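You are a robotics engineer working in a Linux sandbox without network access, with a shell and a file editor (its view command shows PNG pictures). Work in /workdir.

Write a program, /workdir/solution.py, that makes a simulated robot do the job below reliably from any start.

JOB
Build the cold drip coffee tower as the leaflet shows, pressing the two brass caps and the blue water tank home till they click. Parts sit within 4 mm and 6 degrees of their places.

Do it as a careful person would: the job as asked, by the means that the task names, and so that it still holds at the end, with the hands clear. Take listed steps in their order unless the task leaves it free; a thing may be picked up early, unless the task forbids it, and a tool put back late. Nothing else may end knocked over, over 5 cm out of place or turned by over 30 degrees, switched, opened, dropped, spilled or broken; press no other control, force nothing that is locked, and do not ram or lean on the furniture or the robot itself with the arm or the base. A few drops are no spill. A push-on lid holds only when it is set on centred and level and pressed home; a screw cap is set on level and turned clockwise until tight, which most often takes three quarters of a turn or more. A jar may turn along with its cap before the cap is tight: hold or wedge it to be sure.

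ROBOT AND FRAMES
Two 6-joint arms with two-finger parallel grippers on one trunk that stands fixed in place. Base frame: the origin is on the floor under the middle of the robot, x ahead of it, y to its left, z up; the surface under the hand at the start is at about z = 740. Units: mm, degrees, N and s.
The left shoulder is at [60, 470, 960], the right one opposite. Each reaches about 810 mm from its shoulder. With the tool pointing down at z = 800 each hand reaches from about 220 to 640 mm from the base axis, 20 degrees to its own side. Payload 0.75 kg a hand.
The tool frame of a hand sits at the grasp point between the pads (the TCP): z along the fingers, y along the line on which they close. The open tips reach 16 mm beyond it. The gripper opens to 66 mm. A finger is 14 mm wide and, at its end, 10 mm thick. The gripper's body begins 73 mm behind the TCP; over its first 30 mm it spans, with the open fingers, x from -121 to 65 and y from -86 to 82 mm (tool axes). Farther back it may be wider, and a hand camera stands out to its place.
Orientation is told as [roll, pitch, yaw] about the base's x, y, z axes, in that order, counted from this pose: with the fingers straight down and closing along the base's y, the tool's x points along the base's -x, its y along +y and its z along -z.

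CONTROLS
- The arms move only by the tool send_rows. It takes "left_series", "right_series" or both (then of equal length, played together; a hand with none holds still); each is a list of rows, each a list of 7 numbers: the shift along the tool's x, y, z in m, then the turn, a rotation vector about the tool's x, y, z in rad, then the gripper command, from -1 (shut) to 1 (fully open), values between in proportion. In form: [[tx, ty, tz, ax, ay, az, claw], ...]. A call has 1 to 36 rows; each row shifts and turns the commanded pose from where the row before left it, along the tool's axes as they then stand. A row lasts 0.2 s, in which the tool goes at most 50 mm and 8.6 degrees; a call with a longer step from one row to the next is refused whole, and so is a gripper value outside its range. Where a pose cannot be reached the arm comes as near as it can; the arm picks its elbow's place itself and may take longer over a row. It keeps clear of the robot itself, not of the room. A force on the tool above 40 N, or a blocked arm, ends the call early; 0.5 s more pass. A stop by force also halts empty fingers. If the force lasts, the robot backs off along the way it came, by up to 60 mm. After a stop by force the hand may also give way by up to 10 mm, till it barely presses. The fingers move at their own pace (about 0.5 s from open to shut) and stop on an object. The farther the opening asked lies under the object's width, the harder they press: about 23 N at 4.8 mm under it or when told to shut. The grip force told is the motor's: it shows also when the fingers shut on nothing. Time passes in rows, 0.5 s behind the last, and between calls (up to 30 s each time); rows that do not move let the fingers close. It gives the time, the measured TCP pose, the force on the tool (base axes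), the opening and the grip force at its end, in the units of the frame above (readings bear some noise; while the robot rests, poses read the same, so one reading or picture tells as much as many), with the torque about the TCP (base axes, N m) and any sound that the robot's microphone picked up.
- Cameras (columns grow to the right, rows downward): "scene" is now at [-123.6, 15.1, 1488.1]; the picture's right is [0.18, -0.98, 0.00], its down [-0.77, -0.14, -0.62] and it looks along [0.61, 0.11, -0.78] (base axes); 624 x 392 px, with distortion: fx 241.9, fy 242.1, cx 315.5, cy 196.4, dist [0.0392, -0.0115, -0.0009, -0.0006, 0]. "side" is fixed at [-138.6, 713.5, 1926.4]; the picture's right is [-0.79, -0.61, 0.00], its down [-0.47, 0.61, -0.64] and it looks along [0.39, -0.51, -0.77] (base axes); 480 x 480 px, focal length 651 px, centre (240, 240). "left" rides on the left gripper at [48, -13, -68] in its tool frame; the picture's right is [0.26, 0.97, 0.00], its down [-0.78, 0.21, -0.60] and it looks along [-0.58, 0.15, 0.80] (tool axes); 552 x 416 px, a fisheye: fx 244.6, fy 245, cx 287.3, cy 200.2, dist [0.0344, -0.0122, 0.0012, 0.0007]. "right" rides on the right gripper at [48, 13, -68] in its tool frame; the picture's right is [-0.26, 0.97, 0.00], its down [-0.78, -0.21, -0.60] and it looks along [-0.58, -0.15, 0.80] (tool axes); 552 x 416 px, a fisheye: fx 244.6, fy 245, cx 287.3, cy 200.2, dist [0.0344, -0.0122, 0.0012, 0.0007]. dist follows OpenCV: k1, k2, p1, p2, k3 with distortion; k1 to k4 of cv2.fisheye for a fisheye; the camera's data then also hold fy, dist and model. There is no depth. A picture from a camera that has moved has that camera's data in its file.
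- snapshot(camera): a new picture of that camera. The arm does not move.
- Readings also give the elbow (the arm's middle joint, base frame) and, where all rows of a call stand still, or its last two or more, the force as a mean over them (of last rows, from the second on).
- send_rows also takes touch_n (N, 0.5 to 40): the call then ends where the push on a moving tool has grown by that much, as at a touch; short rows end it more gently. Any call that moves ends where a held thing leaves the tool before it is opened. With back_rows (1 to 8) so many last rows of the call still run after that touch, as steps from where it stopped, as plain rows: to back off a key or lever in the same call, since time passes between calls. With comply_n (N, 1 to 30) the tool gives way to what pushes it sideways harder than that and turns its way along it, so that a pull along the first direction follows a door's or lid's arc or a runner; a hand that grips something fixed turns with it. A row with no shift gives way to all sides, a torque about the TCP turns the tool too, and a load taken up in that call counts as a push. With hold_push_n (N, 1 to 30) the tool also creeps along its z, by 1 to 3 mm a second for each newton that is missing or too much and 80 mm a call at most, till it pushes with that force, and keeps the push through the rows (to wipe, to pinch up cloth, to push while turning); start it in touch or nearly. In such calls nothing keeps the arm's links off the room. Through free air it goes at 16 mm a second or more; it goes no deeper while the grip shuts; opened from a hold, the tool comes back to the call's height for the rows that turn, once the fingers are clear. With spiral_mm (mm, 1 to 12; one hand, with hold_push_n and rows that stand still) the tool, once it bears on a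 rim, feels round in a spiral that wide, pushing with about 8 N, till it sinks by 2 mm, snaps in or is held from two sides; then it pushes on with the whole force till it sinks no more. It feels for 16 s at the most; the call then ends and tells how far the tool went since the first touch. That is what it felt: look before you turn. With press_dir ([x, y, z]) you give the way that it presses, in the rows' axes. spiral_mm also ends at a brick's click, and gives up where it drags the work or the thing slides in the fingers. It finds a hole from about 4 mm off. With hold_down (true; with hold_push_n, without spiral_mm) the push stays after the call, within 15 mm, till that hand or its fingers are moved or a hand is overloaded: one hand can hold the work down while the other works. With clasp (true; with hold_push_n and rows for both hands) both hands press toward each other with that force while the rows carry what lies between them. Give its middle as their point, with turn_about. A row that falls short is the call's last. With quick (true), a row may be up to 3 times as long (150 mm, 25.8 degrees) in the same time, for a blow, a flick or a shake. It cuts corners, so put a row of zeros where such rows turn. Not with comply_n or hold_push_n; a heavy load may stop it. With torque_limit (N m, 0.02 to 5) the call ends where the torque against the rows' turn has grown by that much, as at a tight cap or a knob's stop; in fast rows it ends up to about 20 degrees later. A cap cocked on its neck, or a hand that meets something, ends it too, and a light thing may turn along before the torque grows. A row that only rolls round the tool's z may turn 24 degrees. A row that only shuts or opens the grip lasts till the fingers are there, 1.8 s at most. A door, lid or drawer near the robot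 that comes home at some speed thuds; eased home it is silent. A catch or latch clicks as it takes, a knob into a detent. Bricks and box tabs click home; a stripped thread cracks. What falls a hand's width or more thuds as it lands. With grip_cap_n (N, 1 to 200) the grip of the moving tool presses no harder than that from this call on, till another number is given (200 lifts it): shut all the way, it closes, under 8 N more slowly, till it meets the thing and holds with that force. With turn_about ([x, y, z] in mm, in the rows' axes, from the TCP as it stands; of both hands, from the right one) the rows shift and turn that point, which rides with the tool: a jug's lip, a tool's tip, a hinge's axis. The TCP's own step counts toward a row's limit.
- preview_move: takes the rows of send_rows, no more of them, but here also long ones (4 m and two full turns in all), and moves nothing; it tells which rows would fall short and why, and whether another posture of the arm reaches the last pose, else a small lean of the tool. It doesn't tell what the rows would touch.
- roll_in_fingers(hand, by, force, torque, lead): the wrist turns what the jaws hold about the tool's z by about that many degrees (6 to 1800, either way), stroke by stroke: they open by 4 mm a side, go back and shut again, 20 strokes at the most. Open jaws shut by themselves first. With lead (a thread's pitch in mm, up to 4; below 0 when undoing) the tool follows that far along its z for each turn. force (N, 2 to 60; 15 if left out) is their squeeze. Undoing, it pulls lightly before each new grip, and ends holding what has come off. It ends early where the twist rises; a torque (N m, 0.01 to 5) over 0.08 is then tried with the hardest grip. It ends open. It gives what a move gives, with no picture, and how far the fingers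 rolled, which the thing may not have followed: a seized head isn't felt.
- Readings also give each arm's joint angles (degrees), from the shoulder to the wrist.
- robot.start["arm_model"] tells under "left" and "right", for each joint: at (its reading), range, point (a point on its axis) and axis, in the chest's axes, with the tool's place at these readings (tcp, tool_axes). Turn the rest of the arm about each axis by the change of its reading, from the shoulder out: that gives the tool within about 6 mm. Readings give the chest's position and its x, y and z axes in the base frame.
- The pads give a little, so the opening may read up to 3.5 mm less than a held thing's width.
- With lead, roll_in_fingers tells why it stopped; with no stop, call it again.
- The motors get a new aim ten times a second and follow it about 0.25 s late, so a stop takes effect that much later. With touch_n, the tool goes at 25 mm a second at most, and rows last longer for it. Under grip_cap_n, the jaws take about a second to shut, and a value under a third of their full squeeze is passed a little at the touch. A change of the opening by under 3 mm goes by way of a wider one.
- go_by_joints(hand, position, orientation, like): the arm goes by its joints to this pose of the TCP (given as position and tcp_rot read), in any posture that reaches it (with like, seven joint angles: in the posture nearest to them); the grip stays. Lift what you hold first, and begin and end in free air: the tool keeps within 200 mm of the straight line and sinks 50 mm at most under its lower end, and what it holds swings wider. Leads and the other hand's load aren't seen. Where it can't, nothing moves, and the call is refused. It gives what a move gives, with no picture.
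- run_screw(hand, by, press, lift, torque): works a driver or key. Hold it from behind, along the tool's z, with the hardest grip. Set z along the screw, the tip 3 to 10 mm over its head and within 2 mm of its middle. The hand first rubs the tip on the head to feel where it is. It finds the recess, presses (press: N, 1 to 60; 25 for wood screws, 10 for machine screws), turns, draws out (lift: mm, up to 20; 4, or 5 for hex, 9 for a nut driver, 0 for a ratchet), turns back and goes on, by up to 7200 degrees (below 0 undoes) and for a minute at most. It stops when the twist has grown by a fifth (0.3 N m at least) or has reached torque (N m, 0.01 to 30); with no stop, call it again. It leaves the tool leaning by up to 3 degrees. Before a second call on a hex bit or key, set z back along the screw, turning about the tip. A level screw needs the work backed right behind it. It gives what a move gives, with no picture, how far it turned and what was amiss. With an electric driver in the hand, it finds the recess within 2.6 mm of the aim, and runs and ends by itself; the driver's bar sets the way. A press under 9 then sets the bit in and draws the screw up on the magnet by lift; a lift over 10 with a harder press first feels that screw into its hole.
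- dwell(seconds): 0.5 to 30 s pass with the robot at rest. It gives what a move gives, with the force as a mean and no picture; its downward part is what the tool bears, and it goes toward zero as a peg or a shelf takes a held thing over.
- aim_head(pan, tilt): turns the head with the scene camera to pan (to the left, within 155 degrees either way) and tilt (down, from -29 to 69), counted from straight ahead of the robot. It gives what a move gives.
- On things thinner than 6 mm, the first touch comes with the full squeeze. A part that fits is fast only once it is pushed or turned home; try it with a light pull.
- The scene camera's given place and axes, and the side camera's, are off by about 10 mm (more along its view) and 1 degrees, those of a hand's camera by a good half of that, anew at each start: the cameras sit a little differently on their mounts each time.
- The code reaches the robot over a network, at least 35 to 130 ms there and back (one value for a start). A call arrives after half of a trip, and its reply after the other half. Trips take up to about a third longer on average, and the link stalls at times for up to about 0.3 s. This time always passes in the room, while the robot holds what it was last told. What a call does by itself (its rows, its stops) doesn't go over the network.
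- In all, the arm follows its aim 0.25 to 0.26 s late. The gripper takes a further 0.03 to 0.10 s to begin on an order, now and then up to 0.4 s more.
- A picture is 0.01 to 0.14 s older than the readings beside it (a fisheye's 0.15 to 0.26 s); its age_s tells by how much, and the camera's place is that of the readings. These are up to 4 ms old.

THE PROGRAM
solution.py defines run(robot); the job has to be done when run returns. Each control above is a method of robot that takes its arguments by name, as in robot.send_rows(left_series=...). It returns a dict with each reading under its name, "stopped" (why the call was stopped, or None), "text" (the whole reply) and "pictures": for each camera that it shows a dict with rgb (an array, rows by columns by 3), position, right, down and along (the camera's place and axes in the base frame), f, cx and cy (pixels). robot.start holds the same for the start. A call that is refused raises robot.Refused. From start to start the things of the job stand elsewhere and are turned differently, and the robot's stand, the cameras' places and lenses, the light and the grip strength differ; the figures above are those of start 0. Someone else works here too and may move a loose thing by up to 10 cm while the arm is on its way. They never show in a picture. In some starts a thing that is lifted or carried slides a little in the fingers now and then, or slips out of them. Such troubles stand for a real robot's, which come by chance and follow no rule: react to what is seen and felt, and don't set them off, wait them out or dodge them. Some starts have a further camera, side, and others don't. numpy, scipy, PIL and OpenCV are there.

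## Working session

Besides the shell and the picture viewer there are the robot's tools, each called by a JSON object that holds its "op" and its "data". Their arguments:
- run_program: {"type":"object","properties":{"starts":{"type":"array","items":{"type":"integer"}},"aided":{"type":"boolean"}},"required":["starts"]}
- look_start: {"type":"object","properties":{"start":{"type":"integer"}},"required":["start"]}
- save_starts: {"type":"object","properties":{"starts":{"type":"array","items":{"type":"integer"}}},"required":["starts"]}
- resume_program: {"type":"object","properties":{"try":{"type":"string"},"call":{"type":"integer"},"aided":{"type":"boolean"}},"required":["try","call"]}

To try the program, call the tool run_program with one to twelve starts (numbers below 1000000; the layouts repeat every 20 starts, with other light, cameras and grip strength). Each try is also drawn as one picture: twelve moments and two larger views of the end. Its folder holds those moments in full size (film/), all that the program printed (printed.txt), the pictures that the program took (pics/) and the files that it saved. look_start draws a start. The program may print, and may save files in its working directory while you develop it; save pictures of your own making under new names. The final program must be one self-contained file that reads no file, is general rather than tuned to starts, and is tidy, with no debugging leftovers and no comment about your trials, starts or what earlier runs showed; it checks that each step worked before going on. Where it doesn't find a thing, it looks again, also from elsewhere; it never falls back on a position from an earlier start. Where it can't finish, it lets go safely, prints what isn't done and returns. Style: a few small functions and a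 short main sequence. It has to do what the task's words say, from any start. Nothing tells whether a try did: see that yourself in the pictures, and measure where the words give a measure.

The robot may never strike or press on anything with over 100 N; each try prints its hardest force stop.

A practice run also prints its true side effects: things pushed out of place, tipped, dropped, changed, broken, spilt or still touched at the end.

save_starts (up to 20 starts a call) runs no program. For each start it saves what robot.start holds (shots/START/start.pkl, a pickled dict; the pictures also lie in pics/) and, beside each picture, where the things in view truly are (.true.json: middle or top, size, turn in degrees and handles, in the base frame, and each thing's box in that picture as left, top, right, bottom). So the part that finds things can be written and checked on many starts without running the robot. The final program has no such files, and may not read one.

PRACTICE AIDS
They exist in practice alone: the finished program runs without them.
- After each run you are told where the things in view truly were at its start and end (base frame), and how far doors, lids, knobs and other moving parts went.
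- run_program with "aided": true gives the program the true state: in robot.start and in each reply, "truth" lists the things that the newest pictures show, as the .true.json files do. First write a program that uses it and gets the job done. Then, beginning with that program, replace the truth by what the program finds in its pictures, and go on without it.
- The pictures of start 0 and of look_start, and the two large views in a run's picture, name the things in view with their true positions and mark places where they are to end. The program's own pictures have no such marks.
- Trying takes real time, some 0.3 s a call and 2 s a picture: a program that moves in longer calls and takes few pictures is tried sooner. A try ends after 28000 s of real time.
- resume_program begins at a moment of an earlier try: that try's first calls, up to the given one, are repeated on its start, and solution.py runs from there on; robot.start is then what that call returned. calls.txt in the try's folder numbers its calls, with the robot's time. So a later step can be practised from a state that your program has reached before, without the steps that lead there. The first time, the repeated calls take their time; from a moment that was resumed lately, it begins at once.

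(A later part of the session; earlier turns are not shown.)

```bash
cd /workdir; cat src/25_find.py; cat dev/h.py; cat dev/ev.sh dev/dt.sh dev/ed.py; cat solution.py
```

```text
# ---------------------------------------------------------------- finding things

SPOTS = np.float32(np.stack(np.meshgrid(np.arange(200, 800, 4), np.arange(-640, 600, 4), TABLE, indexing="ij"), -1)[:, :, 0])


class View:
    """A picture from a known place: its colours told against the table's, and which pixels are not yet spoken for."""

    def __init__(self, picture, camera, screens):
        self.picture, self.back = picture, inverse(camera)
        self.free = np.uint8(picture.shows(np.tensordot([1j, 1], np.indices(picture.rgb.shape[:2]), 1)))
        for shape, pose in screens:
            self.cover(shape, pose)
        red, green, blue = cv2.split(np.log(cv2.GaussianBlur(np.float32(picture.rgb), (0, 0), 0.7) + 6))
        tints = np.dstack([red - green, blue - green, green])
        pixels, free = self.project(SPOTS)
        seen = pick(tints, pixels)[free] if free.any() else tints.reshape(-1, 3)
        tints -= np.median(seen[np.argsort(norm((seen - np.median(seen, 0)) * [5, 5, 1], axis=1))[:len(seen) // 2 + 1]], 0)
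        self.tints = [np.float16(tint) for tint in cv2.split(tints)]
        self.busy = np.float32(np.maximum(norm(picture.grain(), axis=-1) / 127, np.clip(norm(tints * [8, 8, 2], axis=-1) - 0.5, 0, 0.5)))

    def cover(self, shape, pose):
        for hull in shape.hulls:
            points = apply(self.back @ pose, hull.skin(20))
            points = points[points[:, 2] > 0.2 * norm(points, axis=1)]
            if len(points):
                outline = cv2.convexHull(np.int32(pairs(self.picture.project(points)).round()))
                cv2.fillConvexPoly(self.free, outline, 0)
                cv2.polylines(self.free, [outline], True, 0, 4)

    def project(self, points):
        """Pixels for points in the base frame, and whether they are free and near enough to tell."""
        points = apply(np.float32(self.back), points)
        pixels = self.picture.project(points)
        return pixels, (pick(self.free, pixels) > 0) & (norm(points, axis=-1) < 480)


def hue(kind, view):
    """For each pixel, from 0 to 1: whether its tints are the kind's."""
    return 1 / (1 + sum(((np.float32(tint) - usual) / leeway) ** 2 for tint, usual, leeway in zip(view.tints, *kind.tint)) / 6) ** 2


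def from_above(views, images, height):
    """The mean of what some images, one for each view, show at every spot."""
    total, count = 0, 0.3
    for view, image in zip(views, images):
        pixels, free = view.project(SPOTS + np.float32(UP * height))
        total, count = total + free * pick(image, pixels), count + free
    return np.float32(total / count)


def table_top(views):
    """The least and the greatest x and y of the table."""
    bare = from_above(views, [np.uint8(cv2.blur(view.busy, (9, 9)) < 0.12) for view in views], 0) > 0.5
    bare = SPOTS[cv2.morphologyEx(np.uint8(bare), cv2.MORPH_OPEN, np.ones((13, 13))) > 0][:, :2]
    return bare.min(0) - 8, bare.max(0) + 8


def within(table, places, margin=0):
    return ((places[..., :2] > table[0] + margin) & (places[..., :2] < table[1] - margin)).all(-1)


def chances(kind, views):
    """For each spot, how much the views show of the kind's colour there, and how little of bare table."""
    height = max(kind.lifts) + 8
    colour = from_above(views, [view.hue for view in views], height)
    clutter = from_above(views, [cv2.blur(view.busy * view.free, (17, 17)) for view in views], height)
    return cv2.blur(colour, (5, 5)) * clutter ** 2 + 1e-12


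@cache
def sketches(kind):
    """Points inside a kind; and points on its outline, with their directions, from every side in steps of 15 degrees."""
    inside = np.vstack([hull.middle + 0.8 * (hull.skin(kind.size / 8) - hull.middle) for hull in kind.shape.hulls])
    outlines = np.zeros((24, 12, 2, 48, 3), np.float32)
    for i, j in np.ndindex(24, 12):
        eye = kind.middle + (200 + kind.size) * (turn(2, i * 15 * DEG) @ turn(1, (j + 0.5) * 15 * DEG))[:3, 2]
        lines = np.array(kind.shape.outline(eye, kind.size / 30))
        behind = hidden(lines[0], eye, kind.shape, -0.2)
        lines = lines[:, behind == behind.all()]
        outlines[i, j] = lines[:, np.linspace(0, lines.shape[1] - 1, 48).astype(int)]
    return np.float32(inside[RANDOM.choice(len(inside), 24)]), outlines


def likeness(kind, poses, views, blur):
    """How well the views bear out a kind at each pose: by its edges, and by its colour."""
    inside, outlines = sketches(kind)
    total, weight = np.zeros((2, len(poses))), np.full((2, len(poses)), 0.3)
    for view in views:
        picture, local = view.picture, np.float32(view.back @ poses)
        middles = apply(local, kind.middle)
        near = np.flatnonzero((norm(middles, axis=1) < 450 + kind.size / 2) & (middles[:, 2] > 0.4 * norm(middles, axis=1)))
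        if not len(near):
            continue
        local, trust = local[near], np.minimum((200 + kind.size / 2) / norm(middles[near], axis=1), 1) ** 2
        x, y, z = -np.einsum("nji,nj->in", local[:, :3, :3], middles[near])
        lines = outlines[np.int32(np.arctan2(y, x) / DEG / 15 + 24.5) % 24, np.int32(np.arctan2(np.hypot(x, y), z) / DEG / 15.001)]
        edge, normals = picture.lines(apply(local, lines[:, 0]), apply(local * np.float32([1, 1, 1, 0]), lines[:, 1]))
        face = picture.project(apply(local, inside))
        for k, (pixels, values) in enumerate([(edge, picture.support(edge, normals, blur)), (face, pick(view.hue, face))]):
            free = pick(view.free, pixels)
            total[k, near] += trust * (values * free).mean(1)
            weight[k, near] += trust * free.mean(1)
    return total / weight


def rest_tilts(kind):
    """The tilts at which a round kind can lie once it has toppled."""
    hull = ConvexHull(kind.corners[:, ::2])
    wide = norm(np.diff(hull.points[hull.simplices], axis=1)[:, 0], axis=1) > 7
    tilts = np.unique(np.abs(np.arctan2(hull.equations[wide, 0], -hull.equations[wide, 1])).round(2))
    return tilts[tilts > 0]


def laid(kind, guesses):
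    """Poses for rows of: x and y of the middle, height of the lowest point above the table, turn and tilt."""
    x, y, lift, yaw, tilt = guesses.T
    poses = turn(2, yaw) @ turn(1, tilt) @ shift(*-kind.middle)
    return shift(x, y, TABLE + lift - (poses[:, 2, :3] @ kind.corners.T + poses[:, 2, 3:]).min(1)) @ poses


def sift(kind, tilts, views, table, obstacles, count):
    """Tries a kind at many likely spots on the table, clear of the obstacles, and refines the best."""
    def merit(guesses, blur):
        poses = laid(kind, guesses)
        edges, colour = likeness(kind, poses, views, blur)
        overlap = np.maximum(-gaps(apply(poses, sketches(kind)[0]), obstacles) - blur, 0)
        return (1 + 0.4 * blur) * edges + 0.7 * np.tanh(2.5 * colour) - 0.2 * overlap + within(table, guesses)

    def best_around(places, scatter, blur):
        guesses = np.c_[places[:, :2] + RANDOM.normal(0, scatter, (count, 2)), RANDOM.choice(kind.lifts, count),
                        RANDOM.uniform(0, 2 * np.pi, count), RANDOM.choice(tilts, count)]
        guesses = guesses[np.argsort(-merit(guesses, blur + kind.size // 80))]
        cells = np.c_[guesses[:, :2] // 25, guesses[:, 4], guesses[:, 3] // 0.8 * (any(tilts) or not kind.round)]
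        return guesses[np.sort(np.unique(cells, axis=0, return_index=True)[1])]

    odds = np.float64(chances(kind, views)[within(table, SPOTS)])
    guesses = best_around(RANDOM.choice(SPOTS[within(table, SPOTS)], count, p=odds / odds.sum()), 2, 3)
    places = guesses[np.sort(np.unique(guesses[:, :2] // 25, axis=0, return_index=True)[1])]
    guesses = np.vstack([places[:15], best_around(places[(RANDOM.geometric(0.15, count) - 1) % len(places)], 7, 2)])
    for share, stride, blur in ((100, 4, 2), (60, 3, 2), (36, 2.5, 1), (24, 2, 1), (16, 1.5, 1), (10, 1, 0), (5, 0.5, 0)):
        guesses, angle = guesses[:share * count // 8000], min(2 / kind.size, 0.05)
        steps = RANDOM.normal(size=(len(guesses), 600 // share + 25, 5)) * [1, 1, 0, angle, angle * any(tilts)]
        steps[:, 0] = 0
        trials = guesses[:, None] + steps * stride * (1 + kind.size / 300)
        merits = merit(trials.reshape(-1, 5), blur).reshape(len(guesses), -1)
        guesses = trials[np.arange(len(guesses)), merits.argmax(1)][np.argsort(-merits.max(1))]
    return laid(kind, guesses[:1])[0]


def find(kind, views, table, obstacles):
    """The likeliest pose of a kind, and how well the views bear it out. It takes more to believe that it has toppled."""
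    for view in views:
        view.hue = hue(kind, view)
    poses = [sift(kind, [0.0], views, table, obstacles, 3000 if kind.round else 8000)]
    if kind.round and likeness(kind, poses[0][None], views, 0)[0, 0] < 1.7 * kind.faint:
        poses.append(sift(kind, rest_tilts(kind), views, table, obstacles, 8000))
    edges, colour = likeness(kind, np.array(poses), views, 0)
    scores = edges * np.tanh(4 * colour) * [np.interp(lean_of(pose) / DEG, [0, 10, 30, 110, 140], [1, 0.5, 0.93, 0.93, 0.8]) for pose in poses]
    return poses[scores.argmax()], scores.max()
"dev harness: runs main.run with logging only (truth, if there, is used for the log alone)"
import os; os.environ['OPENBLAS_NUM_THREADS']='1'
import sys,pickle,time,re,traceback,cProfile,resource; sys.path[:0]=['/workdir/dev','/workdir']
import main
from main import *
np.set_printoptions(precision=1,suppress=True,linewidth=220)
KINDS={k.name:k for k in [BASE]+PARTS}
def kname(n):
    w=n.split()
    if w[1]=='tower' and w[0] in('dark','pale'): return w[0]+' '+w[2]
    return 'filter' if 'filter' in n else w[-1]
PROFILE=False
class G: start=None; stop=9999; notes=[]; ev=[]; depth=0; pics=[]; npk=0; n=0; truth=[]; looks=[]; known={}; f=None; bench=None; t=0
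def log(s,ev=False):
    if G.f is None: G.f=open('detail.txt','w')
    s=re.sub(r'\[ +','[',re.sub(r' +',' ',s)).replace(' ]',']'); G.f.write(('* ' if ev else '')+f'c{G.n} {s}\n'); G.f.flush()
main.print=lambda s:log('PRINT '+s,True)
class Rec:
    def __init__(s,robot): s.robot=robot; s.start=robot.start; s.Refused=robot.Refused
    def __getattr__(s,n):
        f=getattr(s.robot,n)
        def g(**kw):
            if G.n>=G.stop: raise SystemExit
            r=f(**kw); G.n+=1; G.t=r['text'].split('t: ')[1].split()[0] if 't: ' in r['text'] else G.t
            if n=='snapshot': keep_pic(r['pictures'][kw['camera']])
            if n=='snapshot': G.truth=r.get('truth',[]); watch_truth()
            for l in r['text'].split('\n'):
                if not re.match(r'(t:|hardest press|stops so far|left_|right_|chest|head pan|taken|(left|right) joints allow)',l): log('TEXT '+l[:150],'snap' not in l)
            return r
        return g
def watch_truth():
    held=[t.kind.name for t in (G.bench.things if G.bench else []) if t.parent and not isinstance(t.parent,Thing)]
    for t in G.truth:
        k=kname(t['name']); L=G.known.setdefault(k,[]); c=np.array(t['centre']); d=[norm(c-p) for p in L]
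        if len(L)<(2 if 'post' in k or k=='cap' else 1) and min(d,default=99)>8: L.append(c); continue
        i=int(np.argmin(d))
        if d[i]>4 and k not in held and k!=getattr(G,'just',None): log(f'MOVED {k} {L[i]} -> {c} tilt {t["tilt"]}',True)
        if d[i]>4 and len(L)>1 and k in held:
            h=[x for x in G.bench.things if x.kind.name==k and x.parent and not isinstance(x.parent,Thing)]; i=getattr(G,'hi',i) if getattr(G,'hk',None) is h[0] else i; G.hi,G.hk=i,h[0]
        L[i]=c
    G.just=held[0] if held else None
def true_of(th):
    c=apply(th.pose(),[0,0,th.kind.height/2]); T=[t for t in G.truth if kname(t['name'])==th.kind.name]
    return min(T,key=lambda t:norm(t['centre']-c)) if T else None
def vs(th):
    t=true_of(th)
    return f" e{apply(th.pose(),[0,0,th.kind.height/2])-t['centre']} lean {lean_of(th.pose())/DEG:.1f}/{t['tilt']} foot {t['foot_top_z'][0]-740:.0f}" if t else ''
_look=Bench.look
def look(b,arm,focus=None):
    G.bench=b; G.notes=[]; before=arm.camera.pose(); p0=focus.pose() if focus else None; G.sup={}; fit=_look(b,arm,focus); d=untwist(inverse(before)@arm.camera.pose())
    fr=sys._getframe(1)
    while fr.f_code.co_name in('g','sight','<listcomp>'): fr=fr.f_back
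    S=fr.f_locals.get('self'); S=S if isinstance(S,Setting) else None; s=f'L{len(G.looks)} {fr.f_code.co_name} {arm.name[0]} j{norm(d[:3]):.1f}/{norm(d[3:])/DEG:.1f}'; ev=False
    if focus:
        u=untwist(inverse(p0)@focus.pose()); s+=f' {focus.kind.name} {fit.support:.2f}/{fit.count} d{norm(u[:3]):.1f}/{norm(u[3:5])/DEG:.1f}'+vs(focus); ev=norm(u[:3])>9
        if S: s+=f' off {S.off()[:3,3]} mis {S.misfit():.1f}'
        elif 'carry' in fr.f_locals: u=untwist(inverse(arm.hand.pose())@focus.pose()@fr.f_locals['carry'].grip); s+=f' rel {u[:3]} {u[3:]/DEG}'
        s+=f' op {arm.opening} F{np.round(arm.force)}' if arm.opening<64 else ''
    else: s+=' '+' '.join(f'{t.kind.name[0]}{t.kind.name[-3:]}:{f.support:.2f}' for t,f in G.sup.items() if f.count>20)
    log(s,ev)
    G.looks.append(dict(notes=G.notes,h=arm.name,n=G.n,cam=arm.camera.pose(),hand=arm.hand.pose(),opening=arm.opening,truth=G.truth,fn=fr.f_code.co_name,q=arm.q,read=arm.read,ways=arm.ways.copy(),command=arm.command.copy(),force=arm.force,
        focus=b.things.index(focus) if focus else None,things=[(t.kind.name,t.pose(),G.sup[t].support if t in G.sup else None,t.parent is arm.hand,t.placed,t.lost) for t in b.things]))
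    return fit
Bench.look=look
_measure=Bench.measure
def measure(b,arm,node,*a,**k):
    fit=_measure(b,arm,node,*a,**k)
    if isinstance(node,Thing) and hasattr(G,'sup'): G.sup[node]=fit
    return fit
Bench.measure=measure
def wrapf(owner,name,before=None,after=None):
    f=getattr(owner,name)
    def g(*a,**k):
        if before: before(*a)
        r=f(*a,**k)
        if after: after(r,*a)
        return r
    setattr(owner,name,g)
def tilt_of(P): return np.arccos(-P[2,2])/DEG
wrapf(main,'fit_part',lambda b,k,s:log(f'== {k.name} t{G.t} cpu{time.process_time():.0f}'))
wrapf(main,'take',lambda b,t,c:log(f'take {t.kind.name} {c.arm.name} cost {c.cost:.1f} {"RELAY" if isinstance(c.goal,Spot) else ""} at {t.pose()[:3,3]} lean {lean_of(t.pose())/DEG:.0f} hand tilt {tilt_of(t.pose()@c.grip):.0f}/{tilt_of(c.grip):.0f}'))
wrapf(main,'find',None,lambda r,k,v,*a:log(f'find {k.name} {r[1]:.2f} {apply(r[0],k.middle)} tilt {lean_of(r[0])/DEG:.0f} views {len(v)}'))
wrapf(Bench,'search',lambda b,t:log(f'search {t.kind.name}'),lambda r,b,t:log(f'found {t.kind.name}'+vs(t),True))
wrapf(main,'leave',lambda b:log('leave '+', '.join(f'{a.name} {a.offset/DEG}' for a in b.arms)))
def keep_pic(p,flush=False):
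    if p is not None: G.pics.append(dict({k:v for k,v in p.items() if k!='rgb'},jpg=cv2.imencode('.jpg',np.ascontiguousarray(p['rgb'][...,::-1]),[cv2.IMWRITE_JPEG_QUALITY,95,cv2.IMWRITE_JPEG_SAMPLING_FACTOR,cv2.IMWRITE_JPEG_SAMPLING_FACTOR_444])[1]))
    if len(G.pics)==100 or flush: pickle.dump(G.pics,open(f'shots{G.npk}.pkl','wb')); G.npk+=1; G.pics=[]
def idx(n): return None if n is None else n.parent.name if isinstance(n.parent,Arm) else n.slot.start//6
def event(owner,name,args):
    f=getattr(owner,name)
    def g(s,*a,**k):
        if not G.depth: G.ev.append((name,)+args(s,*a,**k))
        elif name=='note': G.notes.append((name,)+args(s,*a,**k))
        G.depth+=1
        try: return f(s,*a,**k)
        finally: G.depth-=1
    setattr(owner,name,g)
event(Arm,'note',lambda s,r:(s.name,{k:v for k,v in r.items() if k.startswith(s.name+'_')},s.ways.copy(),getattr(s,'command',np.zeros(6)).copy(),s.grip))
event(Bench,'look',lambda s,arm,focus=None:(arm.name,idx(focus),len(G.looks),[(idx(t),t.kind.name,t.lost,t.placed) for t in s.things]))
event(Bench,'measure',lambda s,arm,node,*a,guess=None,**k:(arm.name,idx(node),None if guess is None else inverse(arm.camera.pose())@guess))
for n in('waver','shake'): event(Thing,n,lambda s,mm:(idx(s),mm))
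event(Thing,'grasp',lambda s,arm:(idx(s),arm.name))
event(Thing,'lay',lambda s,pose:(idx(s),pose,G.bench.base.pose()))
event(Thing,'rest',lambda s,parent,pose,mm:(idx(s),idx(parent),pose,mm,s.pose(),G.bench.base.pose()))
event(Thing,'put',lambda s,parent,pose:(idx(s),idx(parent),pose))
event(Thing,'loosen',lambda s,dev:(idx(s),dev))
class P(pickle.Pickler):
    def persistent_id(s,o): return o.name if isinstance(o,Kind) else 'link' if isinstance(o,Link) else 'pic' if isinstance(o,Picture) else None
def checkpoint(b,what,obj=None):
    with open(f'ck{G.n}_{what}.pkl','wb') as f: P(f).dump((b,obj))
def restore(robot,path):
    link=Link(robot)
    class U(pickle.Unpickler):
        def persistent_load(s,i): return link if i=='link' else None if i=='pic' else KINDS[i]
    b,obj=U(open(path,'rb')).load(); link.arms=b.arms; G.bench=b; return b,obj
wrapf(main,'fit_part',lambda b,k,s:checkpoint(b,k.name.replace(' ','')))
wrapf(Setting,'enter',lambda s:s.kind in(PALE_SHELF,CAP,TANK,FILTER) and checkpoint(s.bench,'enter'+s.kind.name.replace(' ',''),s))
def finish(b):
    steps=STEPS[sum(t.placed for t in b.things)-1:]
    try:
        while steps: main.fit_part(b,steps[0][0],Site(b,*steps[0])); steps=steps[1:]
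    except Trouble as t: log(f'PRINT Not done {t}',True)
    main.leave(b)
def run(robot,job=None):
    t0=time.time(); cv2.setNumThreads(1); pr=cProfile.Profile()
    import ctypes
        for n in('scipy_openblas_set_num_threads64_','scipy_openblas_set_num_threads','openblas_set_num_threads'):
            if hasattr(ctypes.CDLL(l),n): getattr(ctypes.CDLL(l),n)(1)
    if PROFILE: pr.enable()
    try: (job or main.run)(Rec(robot))
    except SystemExit: pass
    except Exception: log('CRASH '+traceback.format_exc()[-900:],True)
    log(f'END looks {len(G.looks)} t{G.t} wall {time.time()-t0:.0f} cpu {time.process_time():.0f} mem {resource.getrusage(0).ru_maxrss//1000}',True); PROFILE and pr.dump_stats('prof.out'); pickle.dump(G.looks,open('log.pkl','wb')); keep_pic(None,True)
    pickle.dump(dict(ev=G.ev,start=dict(robot.start,pictures={h:robot.start['pictures'].get(h) for h in('left','right')})),open('events.pkl','wb'))
#!/bin/bash
# ev.sh RUN [max lines per start]: events of each start
for d in /workdir/runs/$1*; do echo "## $(basename $d) relays $(grep -c RELAY $d/detail.txt)"; grep '^\*' $d/detail.txt | cut -c3-170 | awk -v n=${2:-12} '{a[NR]=$0} END{for(i=1;i<=NR;i++) if(i<=n-2||i>NR-2) print a[i]; else if(i==n-1) print "..."}'; done
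#!/bin/bash
# dt.sh RUNDIR FROM TO : detail lines between two call numbers
awk -v a=$2 -v b=$3 '{s=$0; sub(/^\* /,"",s); split(s,w," "); n=substr(w[1],2)+0; if(n>=a&&n<=b) print s}' /workdir/runs/$1/detail.txt | cut -c1-${4:-170}
def sub(f,*pairs):
    f='/workdir/'+f; s=open(f).read()
    for a,b in pairs:
        assert a in s,(f,a)
        s=s.replace(a,b)
    open(f,'w').write(s)
def between(f,a,b,new):
    f='/workdir/'+f; s=open(f).read(); i=s.index(a); j=s.index(b,i+1) if b else len(s)
    open(f,'w').write(s[:i]+new+s[j:])
import sys; sys.path[:0]=['/workdir/dev','/workdir']
from h import run,G
```

```bash
cd /workdir; cp -r src src_028; ls runs | tail -12; dev/ev.sh 028 9 | cut -c1-140
```

```text
024_start255
025_start242
026_start242
027_start242
028_start242
028_start243
028_start247
028_start248
028_start249
028_start250
028_start253
028_start255
## 028_start242 relays 0
c395 PRINT pale shelf: it does not go down
c398 TEXT right hand out of reach, approached as far as the arm can: row 17 (row 17: the arm would meet the other arm; short by 5.0 mm and 2
c398 PRINT pale shelf: a move was refused: it found no way there; nothing moved
c401 TEXT right hand out of reach, approached as far as the arm can: row 4 (row 4: the arm would meet the other arm; short by 3.0 mm and 0.0
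c401 PRINT pale shelf: a move was refused: it found no way there; nothing moved
c403 PRINT pale shelf: there is no clear way
c405 PRINT pale shelf: there is no clear way
...
c417 TEXT right hand out of reach, approached as far as the arm can: row 7 (row 7: the arm would meet the other arm; short by 5.0 mm and 0.0
c451 END looks 214 t705.4 wall 654 cpu 50 mem 349
## 028_start243 relays 0
c216 MOVED funnel [340. 415. 770.] -> [391. 346. 770.] tilt 0
c216 PRINT funnel: it is not where it was
c235 found funnel e[-0.1 4. 0.] lean 0.0/0 foot 0
c474 PRINT pale shelf: it does not go down
c476 PRINT pale shelf: there is nowhere to put it down
c478 PRINT pale shelf: there is nowhere to put it down
c479 PRINT pale shelf: there is nowhere to put it down
...
c484 PRINT pale shelf: there is nowhere to put it down
c486 END looks 221 t843.9 wall 694 cpu 49 mem 345
## 028_start247 relays 1
c49 TEXT stopped in row 10 (left hand): the held thing left the tool; the commanded pose is now the measured one
c50 PRINT beaker: stopped in row 10 (left hand): the held thing left the tool; the commanded pose is now the measured one
c54 MOVED beaker [598. 172. 775.] -> [602. 173. 775.] tilt 0
c79 found beaker e[5.2 5.2 0.] lean 0.0/0 foot 0
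c292 MOVED funnel [459. -102. 873.] -> [451. -104. 881.] tilt 20
c296 MOVED dish [638. 61. 748.] -> [611. 17. 748.] tilt 0
c296 L132 come_over l j2.3/0.2 dish 0.96/229 d47.1/0.0 e[7.5 10.9 0.6] lean 0.0/0 foot 0 rel [19.3 -50. 22.8] [-0.1 0.1 0.6]
...
c450 PRINT pale shelf: the hand did not come down on it
c651 END looks 293 t1126.5 wall 889 cpu 65 mem 349
## 028_start248 relays 0
c397 TEXT the right forearm leant on something, up to 7 N
c399 TEXT the right forearm leant on something, up to 8 N
c399 TEXT heard: pop
c528 END looks 248 t838.9 wall 733 cpu 53 mem 352
## 028_start249 relays 0
c243 L108 run r j2.5/0.3 funnel 0.68/320 d12.9/1.8 e[2.2 6.6 1.3] lean 1.9/2 foot 131 off [2.7 4.2 30.4] mis 5.9 op 50.0 F[-0. -1. 3.]
c276 PRINT filter: the hand has no room there
c376 L171 take r j0.9/0.3 pale post 0.80/340 d10.4/2.4 e[0.4 5.5 -3.6] lean 3.2/3 foot 51 rel [3.7 -0.2 13.6] [-0.1 2.9 0.2] op 19.5 F[0. -0
c411 L187 take r j0.6/0.1 pale post 0.76/367 d12.8/1.2 e[-1. 4.8 -2.3] lean 1.9/2 foot 46 rel [8.7 0.1 10.7] [0.1 1.2 0.5] op 19.4 F[-0. -0.
c447 MOVED pale shelf [546. -490. 758.] -> [552. -491. 758.] tilt 0
c523 PRINT pale shelf: it does not go down
c533 MOVED tank [428. -264. 776.] -> [422. -271. 773.] tilt 49
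...
c1313 PRINT Not done: lid (the lid is nowhere to be seen).
c1314 END looks 589 t2416.4 wall 1830 cpu 139 mem 456
## 028_start250 relays 0
c561 END looks 263 t886.8 wall 773 cpu 55 mem 353
## 028_start253 relays 0
c352 L159 run l j0.0/0.0 pale post 0.64/355 d11.5/3.2 e[-1.5 -4.8 2.5] lean 3.4/4 foot 149 off [0.4 -2.1 31.6] mis 4.5 op 19.5 F[-2. 1. 2.]
c371 PRINT pale post: the way is out of reach
c470 TEXT stopped in row 8 (right hand): the held thing left the tool; the commanded pose is now the measured one
c471 PRINT cap: stopped in row 8 (right hand): the held thing left the tool; the commanded pose is now the measured one
c482 found cap e[-1.2 -1.4 0.] lean 0.0/0 foot 0
c643 END looks 292 t1027.7 wall 879 cpu 60 mem 367
## 028_start255 relays 2
c588 END looks 278 t980.2 wall 833 cpu 62 mem 364
```

```bash
cd /workdir; for s in 242 243 249 250 253 255 247 248; do echo "## $s"; awk '/== pale shelf/{p=1} /== cap/{p=0} p' runs/028_start$s/detail.txt | grep -E "take pale|run |line_up|enter|seat|check" | head -12 | cut -c1-150; done
```

```text
## 242
c335 take pale shelf right cost 7.9 at [570.7 -347.1 754.1] lean 0 hand tilt 42/42
c348 L166 run r j0.0/0.0 pale shelf 0.77/442 d0.3/0.1 e[1.5 -4.1 1.3] lean 0.5/1 foot 240 off [1. -2. 41.8] mis 2.4 op 55.3 F[0. 0. 2.]
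c349 L167 run l j3.4/0.4 pale shelf 0.72/161 d1.7/0.1 e[2.6 -5.1 0.7] lean 0.6/1 foot 240 off [1.8 -0.8 41.2] mis 2.0
c351 L168 line_up r j0.1/0.0 pale shelf 0.72/444 d0.1/0.0 e[2.9 -4.8 0.2] lean 0.2/0 foot 223 off [0.3 0.4 22.7] mis 0.6 op 55.3 F[5. 3. 4.]
c352 L169 line_up l j0.1/0.0 pale shelf 0.82/82 d0.3/0.1 e[3.1 -4.7 0.] lean 0.2/0 foot 223 off [0.3 0.7 22.5] mis 0.8
c354 L170 enter r j0.0/0.0 pale shelf 0.72/437 d0.1/0.0 e[2. -4.9 -0.] lean 0.1/0 foot 212 off [0.4 0.6 11.5] mis 0.9 op 55.3 F[3. 2. 3.]
c355 L171 enter l j0.1/0.0 pale shelf 0.72/184 d0.5/0.1 e[1.9 -5.3 0.] lean 0.2/0 foot 212 off [0.9 0.5 11.5] mis 1.1
c357 L172 seat r j1.9/0.2 pale shelf 0.81/387 d1.6/1.9 e[1.3 -4.7 0.1] lean 3.0/3 foot 200 off [-0.9 0.7 4.6] mis 3.4 op 55.3 F[12. 6. 14.]
c358 L173 seat l j0.2/0.0 pale shelf 0.70/214 d0.3/0.0 e[1.3 -4.9 0.4] lean 3.0/3 foot 200 off [-0.6 0.7 4.9] mis 3.3
c361 L174 seat r j1.6/0.0 pale shelf 0.75/394 d1.8/0.8 e[2.2 -8.3 -1.1] lean 0.9/1 foot 210 off [-1.9 0.5 8.4] mis 2.1 op 55.3 F[12. 7. 15.]
c362 L175 seat l j0.2/0.0 pale shelf 0.71/194 d0.7/0.2 e[2.1 -7.8 -0.6] lean 0.8/1 foot 210 off [-2.3 0.4 8.9] mis 2.4
c365 L176 seat r j1.3/0.0 pale shelf 0.70/396 d1.4/0.6 e[1. -6. -0.9] lean 0.5/0 foot 210 off [-1.2 2.3 8.6] mis 3.3 op 55.3 F[12. 7. 14.]
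## 243
c410 take pale shelf right cost 4.7 at [562.7 -321.7 754.] lean 0 hand tilt 7/7
c422 L185 run r j0.0/0.0 pale shelf 0.91/400 d0.3/0.1 e[0.2 7. -1.7] lean 0.4/0 foot 244 off [-2.1 0.3 41.8] mis 2.2 op 54.8 F[10. 8. 2.]
c423 L186 run l j2.0/0.3 pale shelf 0.70/178 d3.8/0.1 e[1.9 4.7 0.8] lean 0.4/0 foot 244 off [-4.7 -0.6 44.3] mis 4.7
c427 L187 line_up r j0.2/0.0 pale shelf 0.92/402 d0.2/0.2 e[1.9 5.2 0.4] lean 0.3/0 foot 224 off [1.2 -0.5 23.9] mis 1.3 op 54.8 F[14. 15. 4.]
c428 L188 line_up l j0.7/0.1 pale shelf 0.78/100 d0.6/0.2 e[1.6 5.2 -0.1] lean 0.3/0 foot 224 off [1.3 -0.1 23.4] mis 1.3
c430 L189 line_up r j0.1/0.0 pale shelf 0.92/399 d0.1/0.1 e[0.8 4.6 -0.1] lean 0.1/0 foot 225 off [-0.2 0.3 24.4] mis 0.5 op 54.8 F[14. 14. 3.]
c431 L190 line_up l j0.3/0.0 pale shelf 0.80/118 d0.1/0.1 e[0.7 4.6 -0.1] lean 0.1/0 foot 225 off [-0.1 0.4 24.4] mis 0.5
c433 L191 enter r j0.0/0.0 pale shelf 0.90/401 d0.1/0.0 e[0.9 5.5 0.6] lean 0.1/0 foot 213 off [-0.2 0.2 13.1] mis 0.4 op 54.8 F[13. 14. 2.]
c434 L192 enter l j0.2/0.0 pale shelf 0.69/167 d0.3/0.0 e[1.1 5.7 0.7] lean 0.2/0 foot 213 off [-0. -0.1 13.2] mis 0.2
c436 L193 seat r j0.0/0.0 pale shelf 0.90/398 d0.1/0.4 e[2.2 5.4 2.6] lean 1.4/1 foot 210 off [0.6 -3.8 12.1] mis 4.6 op 54.8 F[9. 8. 18.]
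c437 L194 seat l j0.4/0.1 pale shelf 0.72/165 d2.2/0.0 e[1.7 6.2 0.5] lean 1.4/1 foot 210 off [1.4 -3.6 10.] mis 4.7
c440 L195 seat r j0.1/0.0 pale shelf 0.90/397 d0.5/0.3 e[0.7 5.4 1.] lean 1.2/1 foot 210 off [1.7 -3.6 10.5] mis 4.6 op 54.8 F[9. 9. 18.]
## 249
c436 take pale shelf right cost 5.5 at [554.3 -482.4 753.9] lean 0 hand tilt 14/14
c461 L209 run r j1.1/0.2 pale shelf 0.82/415 d2.4/0.7 e[-0.9 8.4 -0.6] lean 1.3/1 foot 235 off [-2.5 2.7 33.9] mis 4.3 op 55.4 F[7. 7. -1.]
c462 L210 run l j1.5/0.2 pale shelf 0.89/172 d1.2/0.1 e[-0.8 8.6 0.5] lean 1.2/1 foot 235 off [-2.9 2.5 35.] mis 4.5
c466 L211 line_up r j0.3/0.0 pale shelf 0.84/401 d0.3/0.2 e[-0.8 7.6 -0.1] lean 0.5/1 foot 219 off [-2. 0.4 19.4] mis 2.0 op 55.4 F[14. 16. 4.]
c467 L212 line_up l j0.2/0.0 pale shelf 0.84/178 d0.3/0.1 e[-1. 7.7 0.1] lean 0.5/1 foot 219 off [-1.5 0.3 19.6] mis 1.5
c470 L213 line_up r j0.1/0.0 pale shelf 0.84/401 d0.3/0.2 e[-0.7 9.1 0.1] lean 0.1/0 foot 225 off [0.2 -0.2 24.6] mis 0.3 op 55.4 F[5. 6. -0.]
c471 L214 line_up l j0.3/0.0 pale shelf 0.89/92 d0.3/0.1 e[-0.7 8.8 0.1] lean 0.2/0 foot 225 off [-0. 0.1 24.6] mis 0.1
c473 L215 enter r j0.1/0.0 pale shelf 0.84/401 d0.1/0.2 e[-0.5 8. 0.8] lean 1.0/1 foot 220 off [-1.2 -0.1 20.3] mis 1.2 op 55.4 F[11. 13. 8.]
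c474 L216 enter l j0.2/0.0 pale shelf 0.87/94 d0.2/0.1 e[-0.4 7.8 0.8] lean 1.0/1 foot 220 off [-1.3 0.2 20.3] mis 1.3
c479 L217 line_up r j0.1/0.0 pale shelf 0.84/397 d0.2/0.9 e[-0.7 8. 0.3] lean 0.8/1 foot 223 off [-0. -0. 24.8] mis 0.1 op 55.4 F[15. 16. 4.]
c480 L218 line_up l j0.1/0.0 pale shelf 0.90/90 d0.3/0.1 e[-0.8 7.8 0.6] lean 0.9/1 foot 223 off [-0.1 0.2 25.1] mis 0.2
c482 L219 enter r j0.1/0.0 pale shelf 0.85/398 d0.2/0.4 e[0. 7.9 0.4] lean 1.1/1 foot 210 off [0.1 1.1 11.9] mis 1.4 op 55.4 F[15. 16. 3.]
## 250
c370 take pale shelf right cost 4.3 at [596.4 -356.3 753.8] lean 0 hand tilt 0/0
c388 L180 run r j1.1/0.2 pale shelf 0.92/395 d1.6/0.1 e[2.9 0.1 0.8] lean 0.3/0 foot 240 off [0.9 1. 40.3] mis 1.6 op 55.0 F[-1. -2. 0.]
c389 L181 run l j4.4/0.3 pale shelf 0.69/145 d0.5/0.1 e[3.2 0. 0.3] lean 0.3/0 foot 240 off [0.9 1.5 39.8] mis 2.4
c391 L182 line_up r j0.2/0.0 pale shelf 0.92/379 d0.3/0.1 e[2.5 -0.8 0.3] lean 0.1/0 foot 224 off [0.8 0.1 22.8] mis 0.8 op 55.0 F[-0. -0. 1.]
c392 L183 line_up l j0.3/0.0 pale shelf 0.69/149 d0.4/0.1 e[2.8 -0.8 0.1] lean 0.0/0 foot 223 off [0.5 0.2 22.6] mis 0.6
c394 L184 enter r j0.1/0.0 pale shelf 0.92/379 d0.0/0.1 e[3.4 0. 0.] lean 0.2/0 foot 213 off [0.1 0.7 12.5] mis 0.9 op 55.0 F[2. 2. 3.]
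c395 L185 enter l j0.1/0.0 pale shelf 0.73/147 d0.3/0.1 e[3.3 -0.1 -0.2] lean 0.1/0 foot 213 off [0.2 0.8 12.3] mis 1.0
c397 L186 seat r j0.5/0.1 pale shelf 0.92/359 d0.5/0.1 e[2.8 0.1 0.1] lean 0.2/0 foot 201 off [-0.3 0.8 -0.4] mis 0.9 op 55.0 F[2. 3. 10.]
c398 L187 seat l j0.1/0.0 pale shelf 0.75/151 d0.6/0.1 e[2.5 -0.1 0.5] lean 0.2/0 foot 201 off [0.1 0.8 0.] mis 1.0
c402 L188 check r j1.7/0.1 pale shelf 0.94/280 d1.3/0.3 e[2.8 -0.2 -1.5] lean 0.1/0 foot 201 off [-0.3 0.9 -1.] mis 1.2
c403 L189 check l j0.1/0.0 pale shelf 0.83/187 d0.9/0.1 e[2.4 -0.5 -0.7] lean 0.0/0 foot 201 off [0.2 0.9 -0.2] mis 1.2
## 253
c403 take pale shelf right cost 4.5 at [589.2 -414.2 753.9] lean 0 hand tilt 0/0
c419 L189 run r j0.0/0.0 pale shelf 0.89/396 d0.4/0.1 e[0.8 -2.3 -1.5] lean 0.3/1 foot 244 off [1.9 1.4 42.] mis 2.6 op 55.0 F[9. 10. 1.]
c420 L190 run l j1.4/0.2 pale shelf 0.85/169 d2.6/0.1 e[0.9 -2.7 1.] lean 0.2/1 foot 244 off [2.2 1.6 44.5] mis 2.8
c424 L191 line_up r j0.3/0.1 pale shelf 0.86/398 d0.4/0.1 e[1.3 -2.6 0.4] lean 0.5/1 foot 223 off [0.8 1.2 23.9] mis 1.6 op 55.0 F[10. 10. 1.]
c425 L192 line_up l j0.3/0.1 pale shelf 0.82/166 d0.1/0.0 e[1.3 -2.7 0.5] lean 0.5/1 foot 223 off [0.8 1.2 24.] mis 1.8
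c427 L193 line_up r j0.1/0.0 pale shelf 0.88/399 d0.1/0.0 e[0.9 -2.9 0.6] lean 0.2/0 foot 225 off [0.4 0.4 25.1] mis 0.7 op 55.0 F[12. 14. 3.]
c428 L194 line_up l j0.1/0.0 pale shelf 0.85/167 d0.1/0.0 e[0.9 -3. 0.6] lean 0.2/0 foot 225 off [0.4 0.5 25.1] mis 0.9
c430 L195 enter r j0.1/0.0 pale shelf 0.86/398 d0.1/0.0 e[0.8 -3.6 0.2] lean 0.1/0 foot 213 off [0.6 0.1 12.7] mis 0.7 op 55.0 F[12. 13. 2.]
c431 L196 enter l j0.0/0.0 pale shelf 0.72/166 d0.2/0.0 e[0.8 -3.8 0.2] lean 0.1/0 foot 213 off [0.6 0.4 12.7] mis 1.0
c433 L197 seat r j0.7/0.1 pale shelf 0.88/377 d0.9/2.4 e[1. -3.2 -0.3] lean 2.1/3 foot 201 off [1.6 -0.2 5.2] mis 2.8 op 55.0 F[8. 6. 3.]
c434 L198 seat l j0.1/0.0 pale shelf 0.74/173 d0.2/0.3 e[1.2 -3.2 -0.2] lean 2.4/3 foot 201 off [1.5 -0.1 5.3] mis 3.0
c437 L199 seat r j0.2/0.1 pale shelf 0.88/400 d0.3/2.3 e[0.3 -3.5 1.9] lean 3.1/4 foot 200 off [-1.2 0.6 7.5] mis 3.5 op 54.9 F[-1. -1. 9.]
## 255
c392 take pale shelf right cost 4.9 at [587.3 -373.7 754.] lean 0 hand tilt 7/7
c405 L192 run r j1.5/0.2 pale shelf 0.88/367 d1.6/0.2 e[6. 2.3 -1.5] lean 0.8/0 foot 243 off [1.7 -3.6 41.] mis 4.2 op 55.0 F[9. 7. 1.]
c406 L193 run l j2.3/0.3 pale shelf 0.73/155 d1.5/0.2 e[6.4 1.4 -0.3] lean 0.6/0 foot 243 off [2.4 -3.2 42.2] mis 4.2
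c410 L194 line_up r j0.2/0.0 pale shelf 0.90/356 d0.1/0.1 e[6.7 2.1 0.1] lean 0.3/0 foot 222 off [-0.3 0.3 21.6] mis 0.5 op 55.0 F[15. 11. 2.]
c411 L195 line_up l j0.3/0.1 pale shelf 0.74/187 d0.2/0.0 e[6.7 1.9 0.] lean 0.3/0 foot 222 off [-0.1 0.1 21.5] mis 0.3
c413 L196 enter r j0.0/0.0 pale shelf 0.88/355 d0.2/0.0 e[6.5 2.1 0.1] lean 0.3/0 foot 211 off [-0.3 -0.1 10.6] mis 0.3 op 55.0 F[15. 11. 2.]
c414 L197 enter l j0.3/0.0 pale shelf 0.72/204 d0.1/0.0 e[6.4 2. 0.1] lean 0.3/0 foot 211 off [-0.1 -0.1 10.6] mis 0.2
c416 L198 seat r j0.4/0.1 pale shelf 0.90/339 d0.4/0.0 e[6.3 1.8 -0.5] lean 0.4/0 foot 201 off [-1. -0.3 0.] mis 1.1 op 55.0 F[3. 2. -2.]
c417 L199 seat l j0.1/0.0 pale shelf 0.76/186 d0.2/0.1 e[6.4 1.7 -0.3] lean 0.4/0 foot 201 off [-0.8 -0.3 0.2] mis 1.0
c421 L200 check r j0.1/0.0 pale shelf 0.92/266 d0.3/0.1 e[5.8 1.9 0.6] lean 0.3/0 foot 201 off [-1.1 0.1 0.1] mis 1.2
c422 L201 check l j0.1/0.0 pale shelf 0.83/236 d0.1/0.1 e[5.8 1.8 0.6] lean 0.2/0 foot 201 off [-1. 0.1 0.1] mis 1.0
## 247
c416 take pale shelf right cost 4.5 at [594.3 -368.4 754.] lean 0 hand tilt 7/7
c452 take pale shelf right cost 4.5 at [594.1 -370.4 754.1] lean 0 hand tilt 7/7
c468 L205 run r j0.7/0.1 pale shelf 0.89/370 d0.9/0.2 e[5.5 6.1 -1.4] lean 0.9/1 foot 238 off [-2.9 3.3 37.1] mis 4.4 op 55.0 F[7. 8. 2.]
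c469 L206 run l j1.8/0.1 pale shelf 0.70/139 d1.8/0.1 e[5.4 5.5 0.2] lean 0.9/1 foot 238 off [-2.5 3.9 38.7] mis 4.6
c473 L207 line_up r j0.1/0.0 pale shelf 0.90/355 d0.2/0.1 e[5.2 5.9 -0.] lean 0.7/1 foot 219 off [-0.2 0.5 19.5] mis 0.6 op 55.0 F[13. 13. 3.]
c474 L208 line_up l j1.1/0.1 pale shelf 0.70/164 d0.8/0.2 e[5.5 5.5 0.6] lean 0.8/1 foot 219 off [-0.5 1. 20.1] mis 1.2
c476 L209 line_up r j0.1/0.0 pale shelf 0.90/354 d0.1/0.1 e[5.6 5.2 0.8] lean 0.4/1 foot 221 off [0.1 0. 21.3] mis 0.2 op 55.0 F[8. 8. 0.]
c477 L210 line_up l j0.3/0.0 pale shelf 0.68/163 d0.2/0.1 e[5.6 5.1 -0.1] lean 0.3/1 foot 221 off [0.1 0.2 21.4] mis 0.2
c479 L211 enter r j0.1/0.0 pale shelf 0.89/353 d0.1/0.1 e[6.2 5.8 -0.1] lean 0.2/0 foot 210 off [-0.3 0.6 10.4] mis 0.8 op 55.0 F[13. 13. 3.]
c480 L212 enter l j0.2/0.0 pale shelf 0.72/176 d0.2/0.1 e[6.3 5.6 0.] lean 0.3/0 foot 210 off [-0.4 0.8 10.5] mis 1.0
c482 L213 seat r j0.5/0.1 pale shelf 0.87/338 d0.6/0.1 e[6.4 4.5 2.2] lean 0.4/0 foot 201 off [-1.5 1.3 2.7] mis 2.1 op 55.0 F[1. 2. 6.]
c483 L214 seat l j0.1/0.0 pale shelf 0.73/184 d1.8/0.1 e[6.8 5. 0.6] lean 0.5/0 foot 201 off [-2.1 0.9 1.1] mis 2.4
## 248
c316 take pale shelf right cost 4.2 at [571.9 -381.8 753.9] lean 0 hand tilt 0/0
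c334 L157 run r j0.8/0.1 pale shelf 0.89/417 d0.9/0.2 e[0.4 -3.5 0.7] lean 0.6/1 foot 241 off [-0.9 0. 42.2] mis 1.0 op 55.2 F[-1. -1. 1.]
c335 L158 run l j2.3/0.4 pale shelf 0.69/132 d0.9/0.1 e[0.3 -3.5 -0.2] lean 0.6/1 foot 241 off [-0.7 0.2 41.3] mis 0.8
c339 L159 line_up r j0.1/0.0 pale shelf 0.88/400 d0.1/0.1 e[-0.6 -3.5 0.6] lean 0.2/0 foot 225 off [0.2 1.2 25.1] mis 1.2 op 55.2 F[3. 2. 4.]
c340 L160 line_up l j0.3/0.1 pale shelf 0.77/186 d0.4/0.1 e[-0.6 -3.9 0.4] lean 0.2/0 foot 225 off [-0.2 1.1 24.9] mis 1.2
c344 L161 line_up r j0.1/0.0 pale shelf 0.89/399 d0.1/0.0 e[0.2 -4.1 -0.4] lean 0.1/0 foot 225 off [-0.3 0.3 24.1] mis 0.5 op 55.2 F[2. 0. 3.]
c345 L162 line_up l j0.1/0.0 pale shelf 0.77/185 d0.1/0.1 e[0.2 -4.1 0.5] lean 0.1/0 foot 225 off [-0.3 0.4 24.] mis 0.5
c347 L163 enter r j0.1/0.0 pale shelf 0.87/399 d0.1/0.1 e[0.1 -3.9 0.1] lean 0.1/0 foot 213 off [-0.2 0.5 11.7] mis 0.5 op 55.2 F[3. 1. 4.]
c348 L164 enter l j0.0/0.0 pale shelf 0.68/227 d0.2/0.1 e[0.1 -3.9 0.4] lean 0.1/0 foot 213 off [-0.2 0.4 11.9] mis 0.5
c350 L165 seat r j0.5/0.1 pale shelf 0.89/359 d0.6/0.1 e[-0.3 -4.3 -0.7] lean 0.2/0 foot 201 off [0.5 0.1 -0.2] mis 0.6 op 54.9 F[8. 6. 16.]
c351 L166 seat l j0.2/0.0 pale shelf 0.73/192 d0.1/0.1 e[-0.3 -4.3 -0.5] lean 0.2/0 foot 201 off [0.4 0.1 -0.] mis 0.5
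c355 L167 check r j0.9/0.4 pale shelf 0.93/291 d0.5/0.2 e[-0.5 -4.5 -0.5] lean 0.3/0 foot 201 off [0.3 -0.8 -0.] mis 1.0
```

```bash
cd /workdir; dev/dt.sh 028_start248 385 412 160; echo; dev/dt.sh 028_start247 268 296 160
```

```text
c387 L183 check r j1.1/0.2 cap 0.84/125 d0.6/0.1 e[-1.1 -4.5 -0.2] lean 0.1/0 foot 210 off [1.1 0.2 -0.2] mis 1.1 op 43.8 F[-0. 0. -5.]
c388 L184 check l j0.1/0.0 cap 0.57/58 d0.9/0.1 e[-1.4 -4.7 0.7] lean 0.2/0 foot 210 off [0.8 -0.1 0.7] mis 0.8
c388 == cap t617.7 cpu42
c388 take cap right cost 9.7 at [563.9 -33.6 740.2] lean 0 hand tilt 35/35
c392 L185 come_over r j0.9/0.1 cap 0.89/155 d0.3/0.0 e[-0.4 -5.4 0.2] lean 0.0/0 foot 0 rel [27. 2.9 32.9] [-0.6 0.7 0.3] op 43.8 F[-3. -2. 2.]
c394 L186 come_over r j0.6/0.1 cap 0.88/156 d0.9/0.0 e[-1. -5.9 0.2] lean 0.0/0 foot 0 rel [23.4 3.3 30.6] [-0.2 0.3 -0.] op 43.8 F[-12. -8. 2.]
c396 L187 come_over r j0.4/0.0 cap 0.89/165 d0.2/0.0 e[-1. -6.1 0.2] lean 0.0/0 foot 0 rel [20.8 -0.1 28.8] [-0.1 0.2 -0.1] op 43.8 F[-13. -9. 3.]
c397 TEXT the right forearm leant on something, up to 7 N
c398 L188 take r j0.3/0.0 cap 0.84/185 d0.2/0.0 e[-0.8 -6.1 0.2] lean 0.0/0 foot 0 rel [8.5 1.5 6.5] [-0.4 0.8 0.3] op 43.8 F[-12. -8. 6.]
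c399 TEXT the right forearm leant on something, up to 8 N
c399 TEXT heard: pop
c401 L189 come_over r j0.2/0.0 cap 0.88/167 d0.2/0.0 e[-0.7 -5.9 0.2] lean 0.0/0 foot 0 rel [19.1 -0. 26.8] [-0.2 -0. 0.1] op 43.8 F[-8. -6. 3.]
c403 L190 take r j2.1/0.3 cap 0.78/180 d0.3/0.0 e[-1. -5.7 0.2] lean 0.0/0 foot 0 rel [-0.4 4.2 0.9] [0.1 0.2 -0.3] op 43.8 F[-11. -7. 4.]
c406 L191 take r j0.0/0.0 cap 0.58/135 d0.9/0.3 e[-0.2 -4.3 -0.2] lean 1.5/2 foot 26 rel [-1.2 0.1 1.2] [-0.1 0.6 -0.2] op 20.5 F[16. 11. -6.]
c409 L192 run r j3.7/0.1 cap 0.55/134 d3.6/0.6 e[-0.3 -5.5 1.2] lean 1.3/1 foot 236 off [1.2 -4.5 27.2] mis 4.9 op 20.5 F[-0. -1. 2.]
c410 L193 run l j1.0/0.2 cap 0.60/36 d0.2/0.2 e[-0.3 -5.5 1.] lean 1.5/1 foot 236 off [1.2 -4.5 27.1] mis 5.2

c268 L118 come_over r j3.1/0.1 filter 0.81/197 d0.8/0.2 e[6. 4.9 -0.1] lean 1.1/0 foot 0 rel [7.7 -2. 39.8] [0.5 -0.1 0.1] op 19.9 F[1. 3. 3.]
c270 L119 come_over r j0.2/0.1 filter 0.80/200 d0.2/0.1 e[6.1 4.8 -0.] lean 1.0/0 foot 0 rel [7.2 0.7 36.3] [0. -0.1 0.4] op 19.9 F[-3. -6. 2.]
c272 L120 take r j0.2/0.0 filter 0.83/227 d0.3/0.3 e[6.1 4.4 -0.1] lean 0.8/0 foot 0 rel [1. 0.5 1.7] [0.1 -0.2 0.1] op 19.9 F[2. 1. 3.]
c275 L121 take r j1.3/0.2 filter 0.71/191 d2.5/0.9 e[6.5 3. -2.4] lean 0.7/0 foot 36 rel [1.5 0. 0.9] [0.2 -0.7 -0.1] op 10.5 F[-1. -1. -5.]
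c278 L122 run r j2.5/0.4 filter 0.74/201 d2.4/0.4 e[6.8 4.9 0.8] lean 0.0/1 foot 182 off [-0.5 -0.6 39.8] mis 0.8 op 10.5 F[-1. -2. 1.]
c279 L123 run l j2.6/0.3 filter 0.61/113 d2.0/0.4 e[6.1 4.4 2.5] lean 0.5/1 foot 182 off [-1.2 -1.1 41.5] mis 1.6
c281 L124 line_up r j0.1/0.1 filter 0.79/198 d0.2/0.4 e[5.8 4.4 2.5] lean 0.4/1 foot 164 off [0.3 0.5 23.5] mis 0.6 op 10.5 F[2. 2. 4.]
c282 L125 line_up l j0.2/0.0 filter 0.51/122 d0.5/0.4 e[5.8 4.5 2.] lean 0.1/1 foot 164 off [0.4 0.6 23.] mis 0.7
c284 L126 enter r j0.1/0.0 filter 0.80/199 d0.2/0.3 e[6.6 4.5 1.4] lean 0.4/1 foot 153 off [1. 0.7 12.4] mis 1.3 op 10.5 F[2. 2. 5.]
c285 L127 enter l j0.1/0.0 filter 0.36/119 d0.3/0.1 e[6.7 4.6 1.1] lean 0.5/1 foot 153 off [1.2 0.9 12.1] mis 1.5
c287 L128 seat r j0.3/0.0 filter 0.74/197 d0.3/0.2 e[7.1 5.4 1.6] lean 0.7/1 foot 139 off [1.6 0.8 -2.4] mis 1.8 op 10.5 F[3. 1. 4.]
c288 L129 seat l j0.1/0.0 filter 0.50/108 d0.4/0.0 e[6.9 5.3 1.9] lean 0.7/1 foot 139 off [1.5 0.7 -2.1] mis 1.6
c292 MOVED funnel [459. -102. 873.] -> [451. -104. 881.] tilt 20
c292 L130 check r j1.5/0.2 filter 0.60/189 d4.4/0.2 e[14. 7.1 -7.6] lean 0.8/20 foot 125 off [-3.1 -1.3 -17.6] mis 3.3 op 19.5 F[-1. -0. -5.]
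c293 L131 check l j0.1/0.0 filter 0.22/135 d0.0/0.0 e[14. 7.1 -7.6] lean 0.8/20 foot 125 off [-3.1 -1.3 -17.6] mis 3.3
c293 == dish t554.6 cpu40
c293 take dish left cost 5.7 at [644.6 67.2 739.9] lean 0 hand tilt 44/44
c296 MOVED dish [638. 61. 748.] -> [611. 17. 748.] tilt 0
c296 L132 come_over l j2.3/0.2 dish 0.96/229 d47.1/0.0 e[7.5 10.9 0.6] lean 0.0/0 foot 0 rel [19.3 -50. 22.8] [-0.1 0.1 0.6]
c296 PRINT dish: it is not where it was
```

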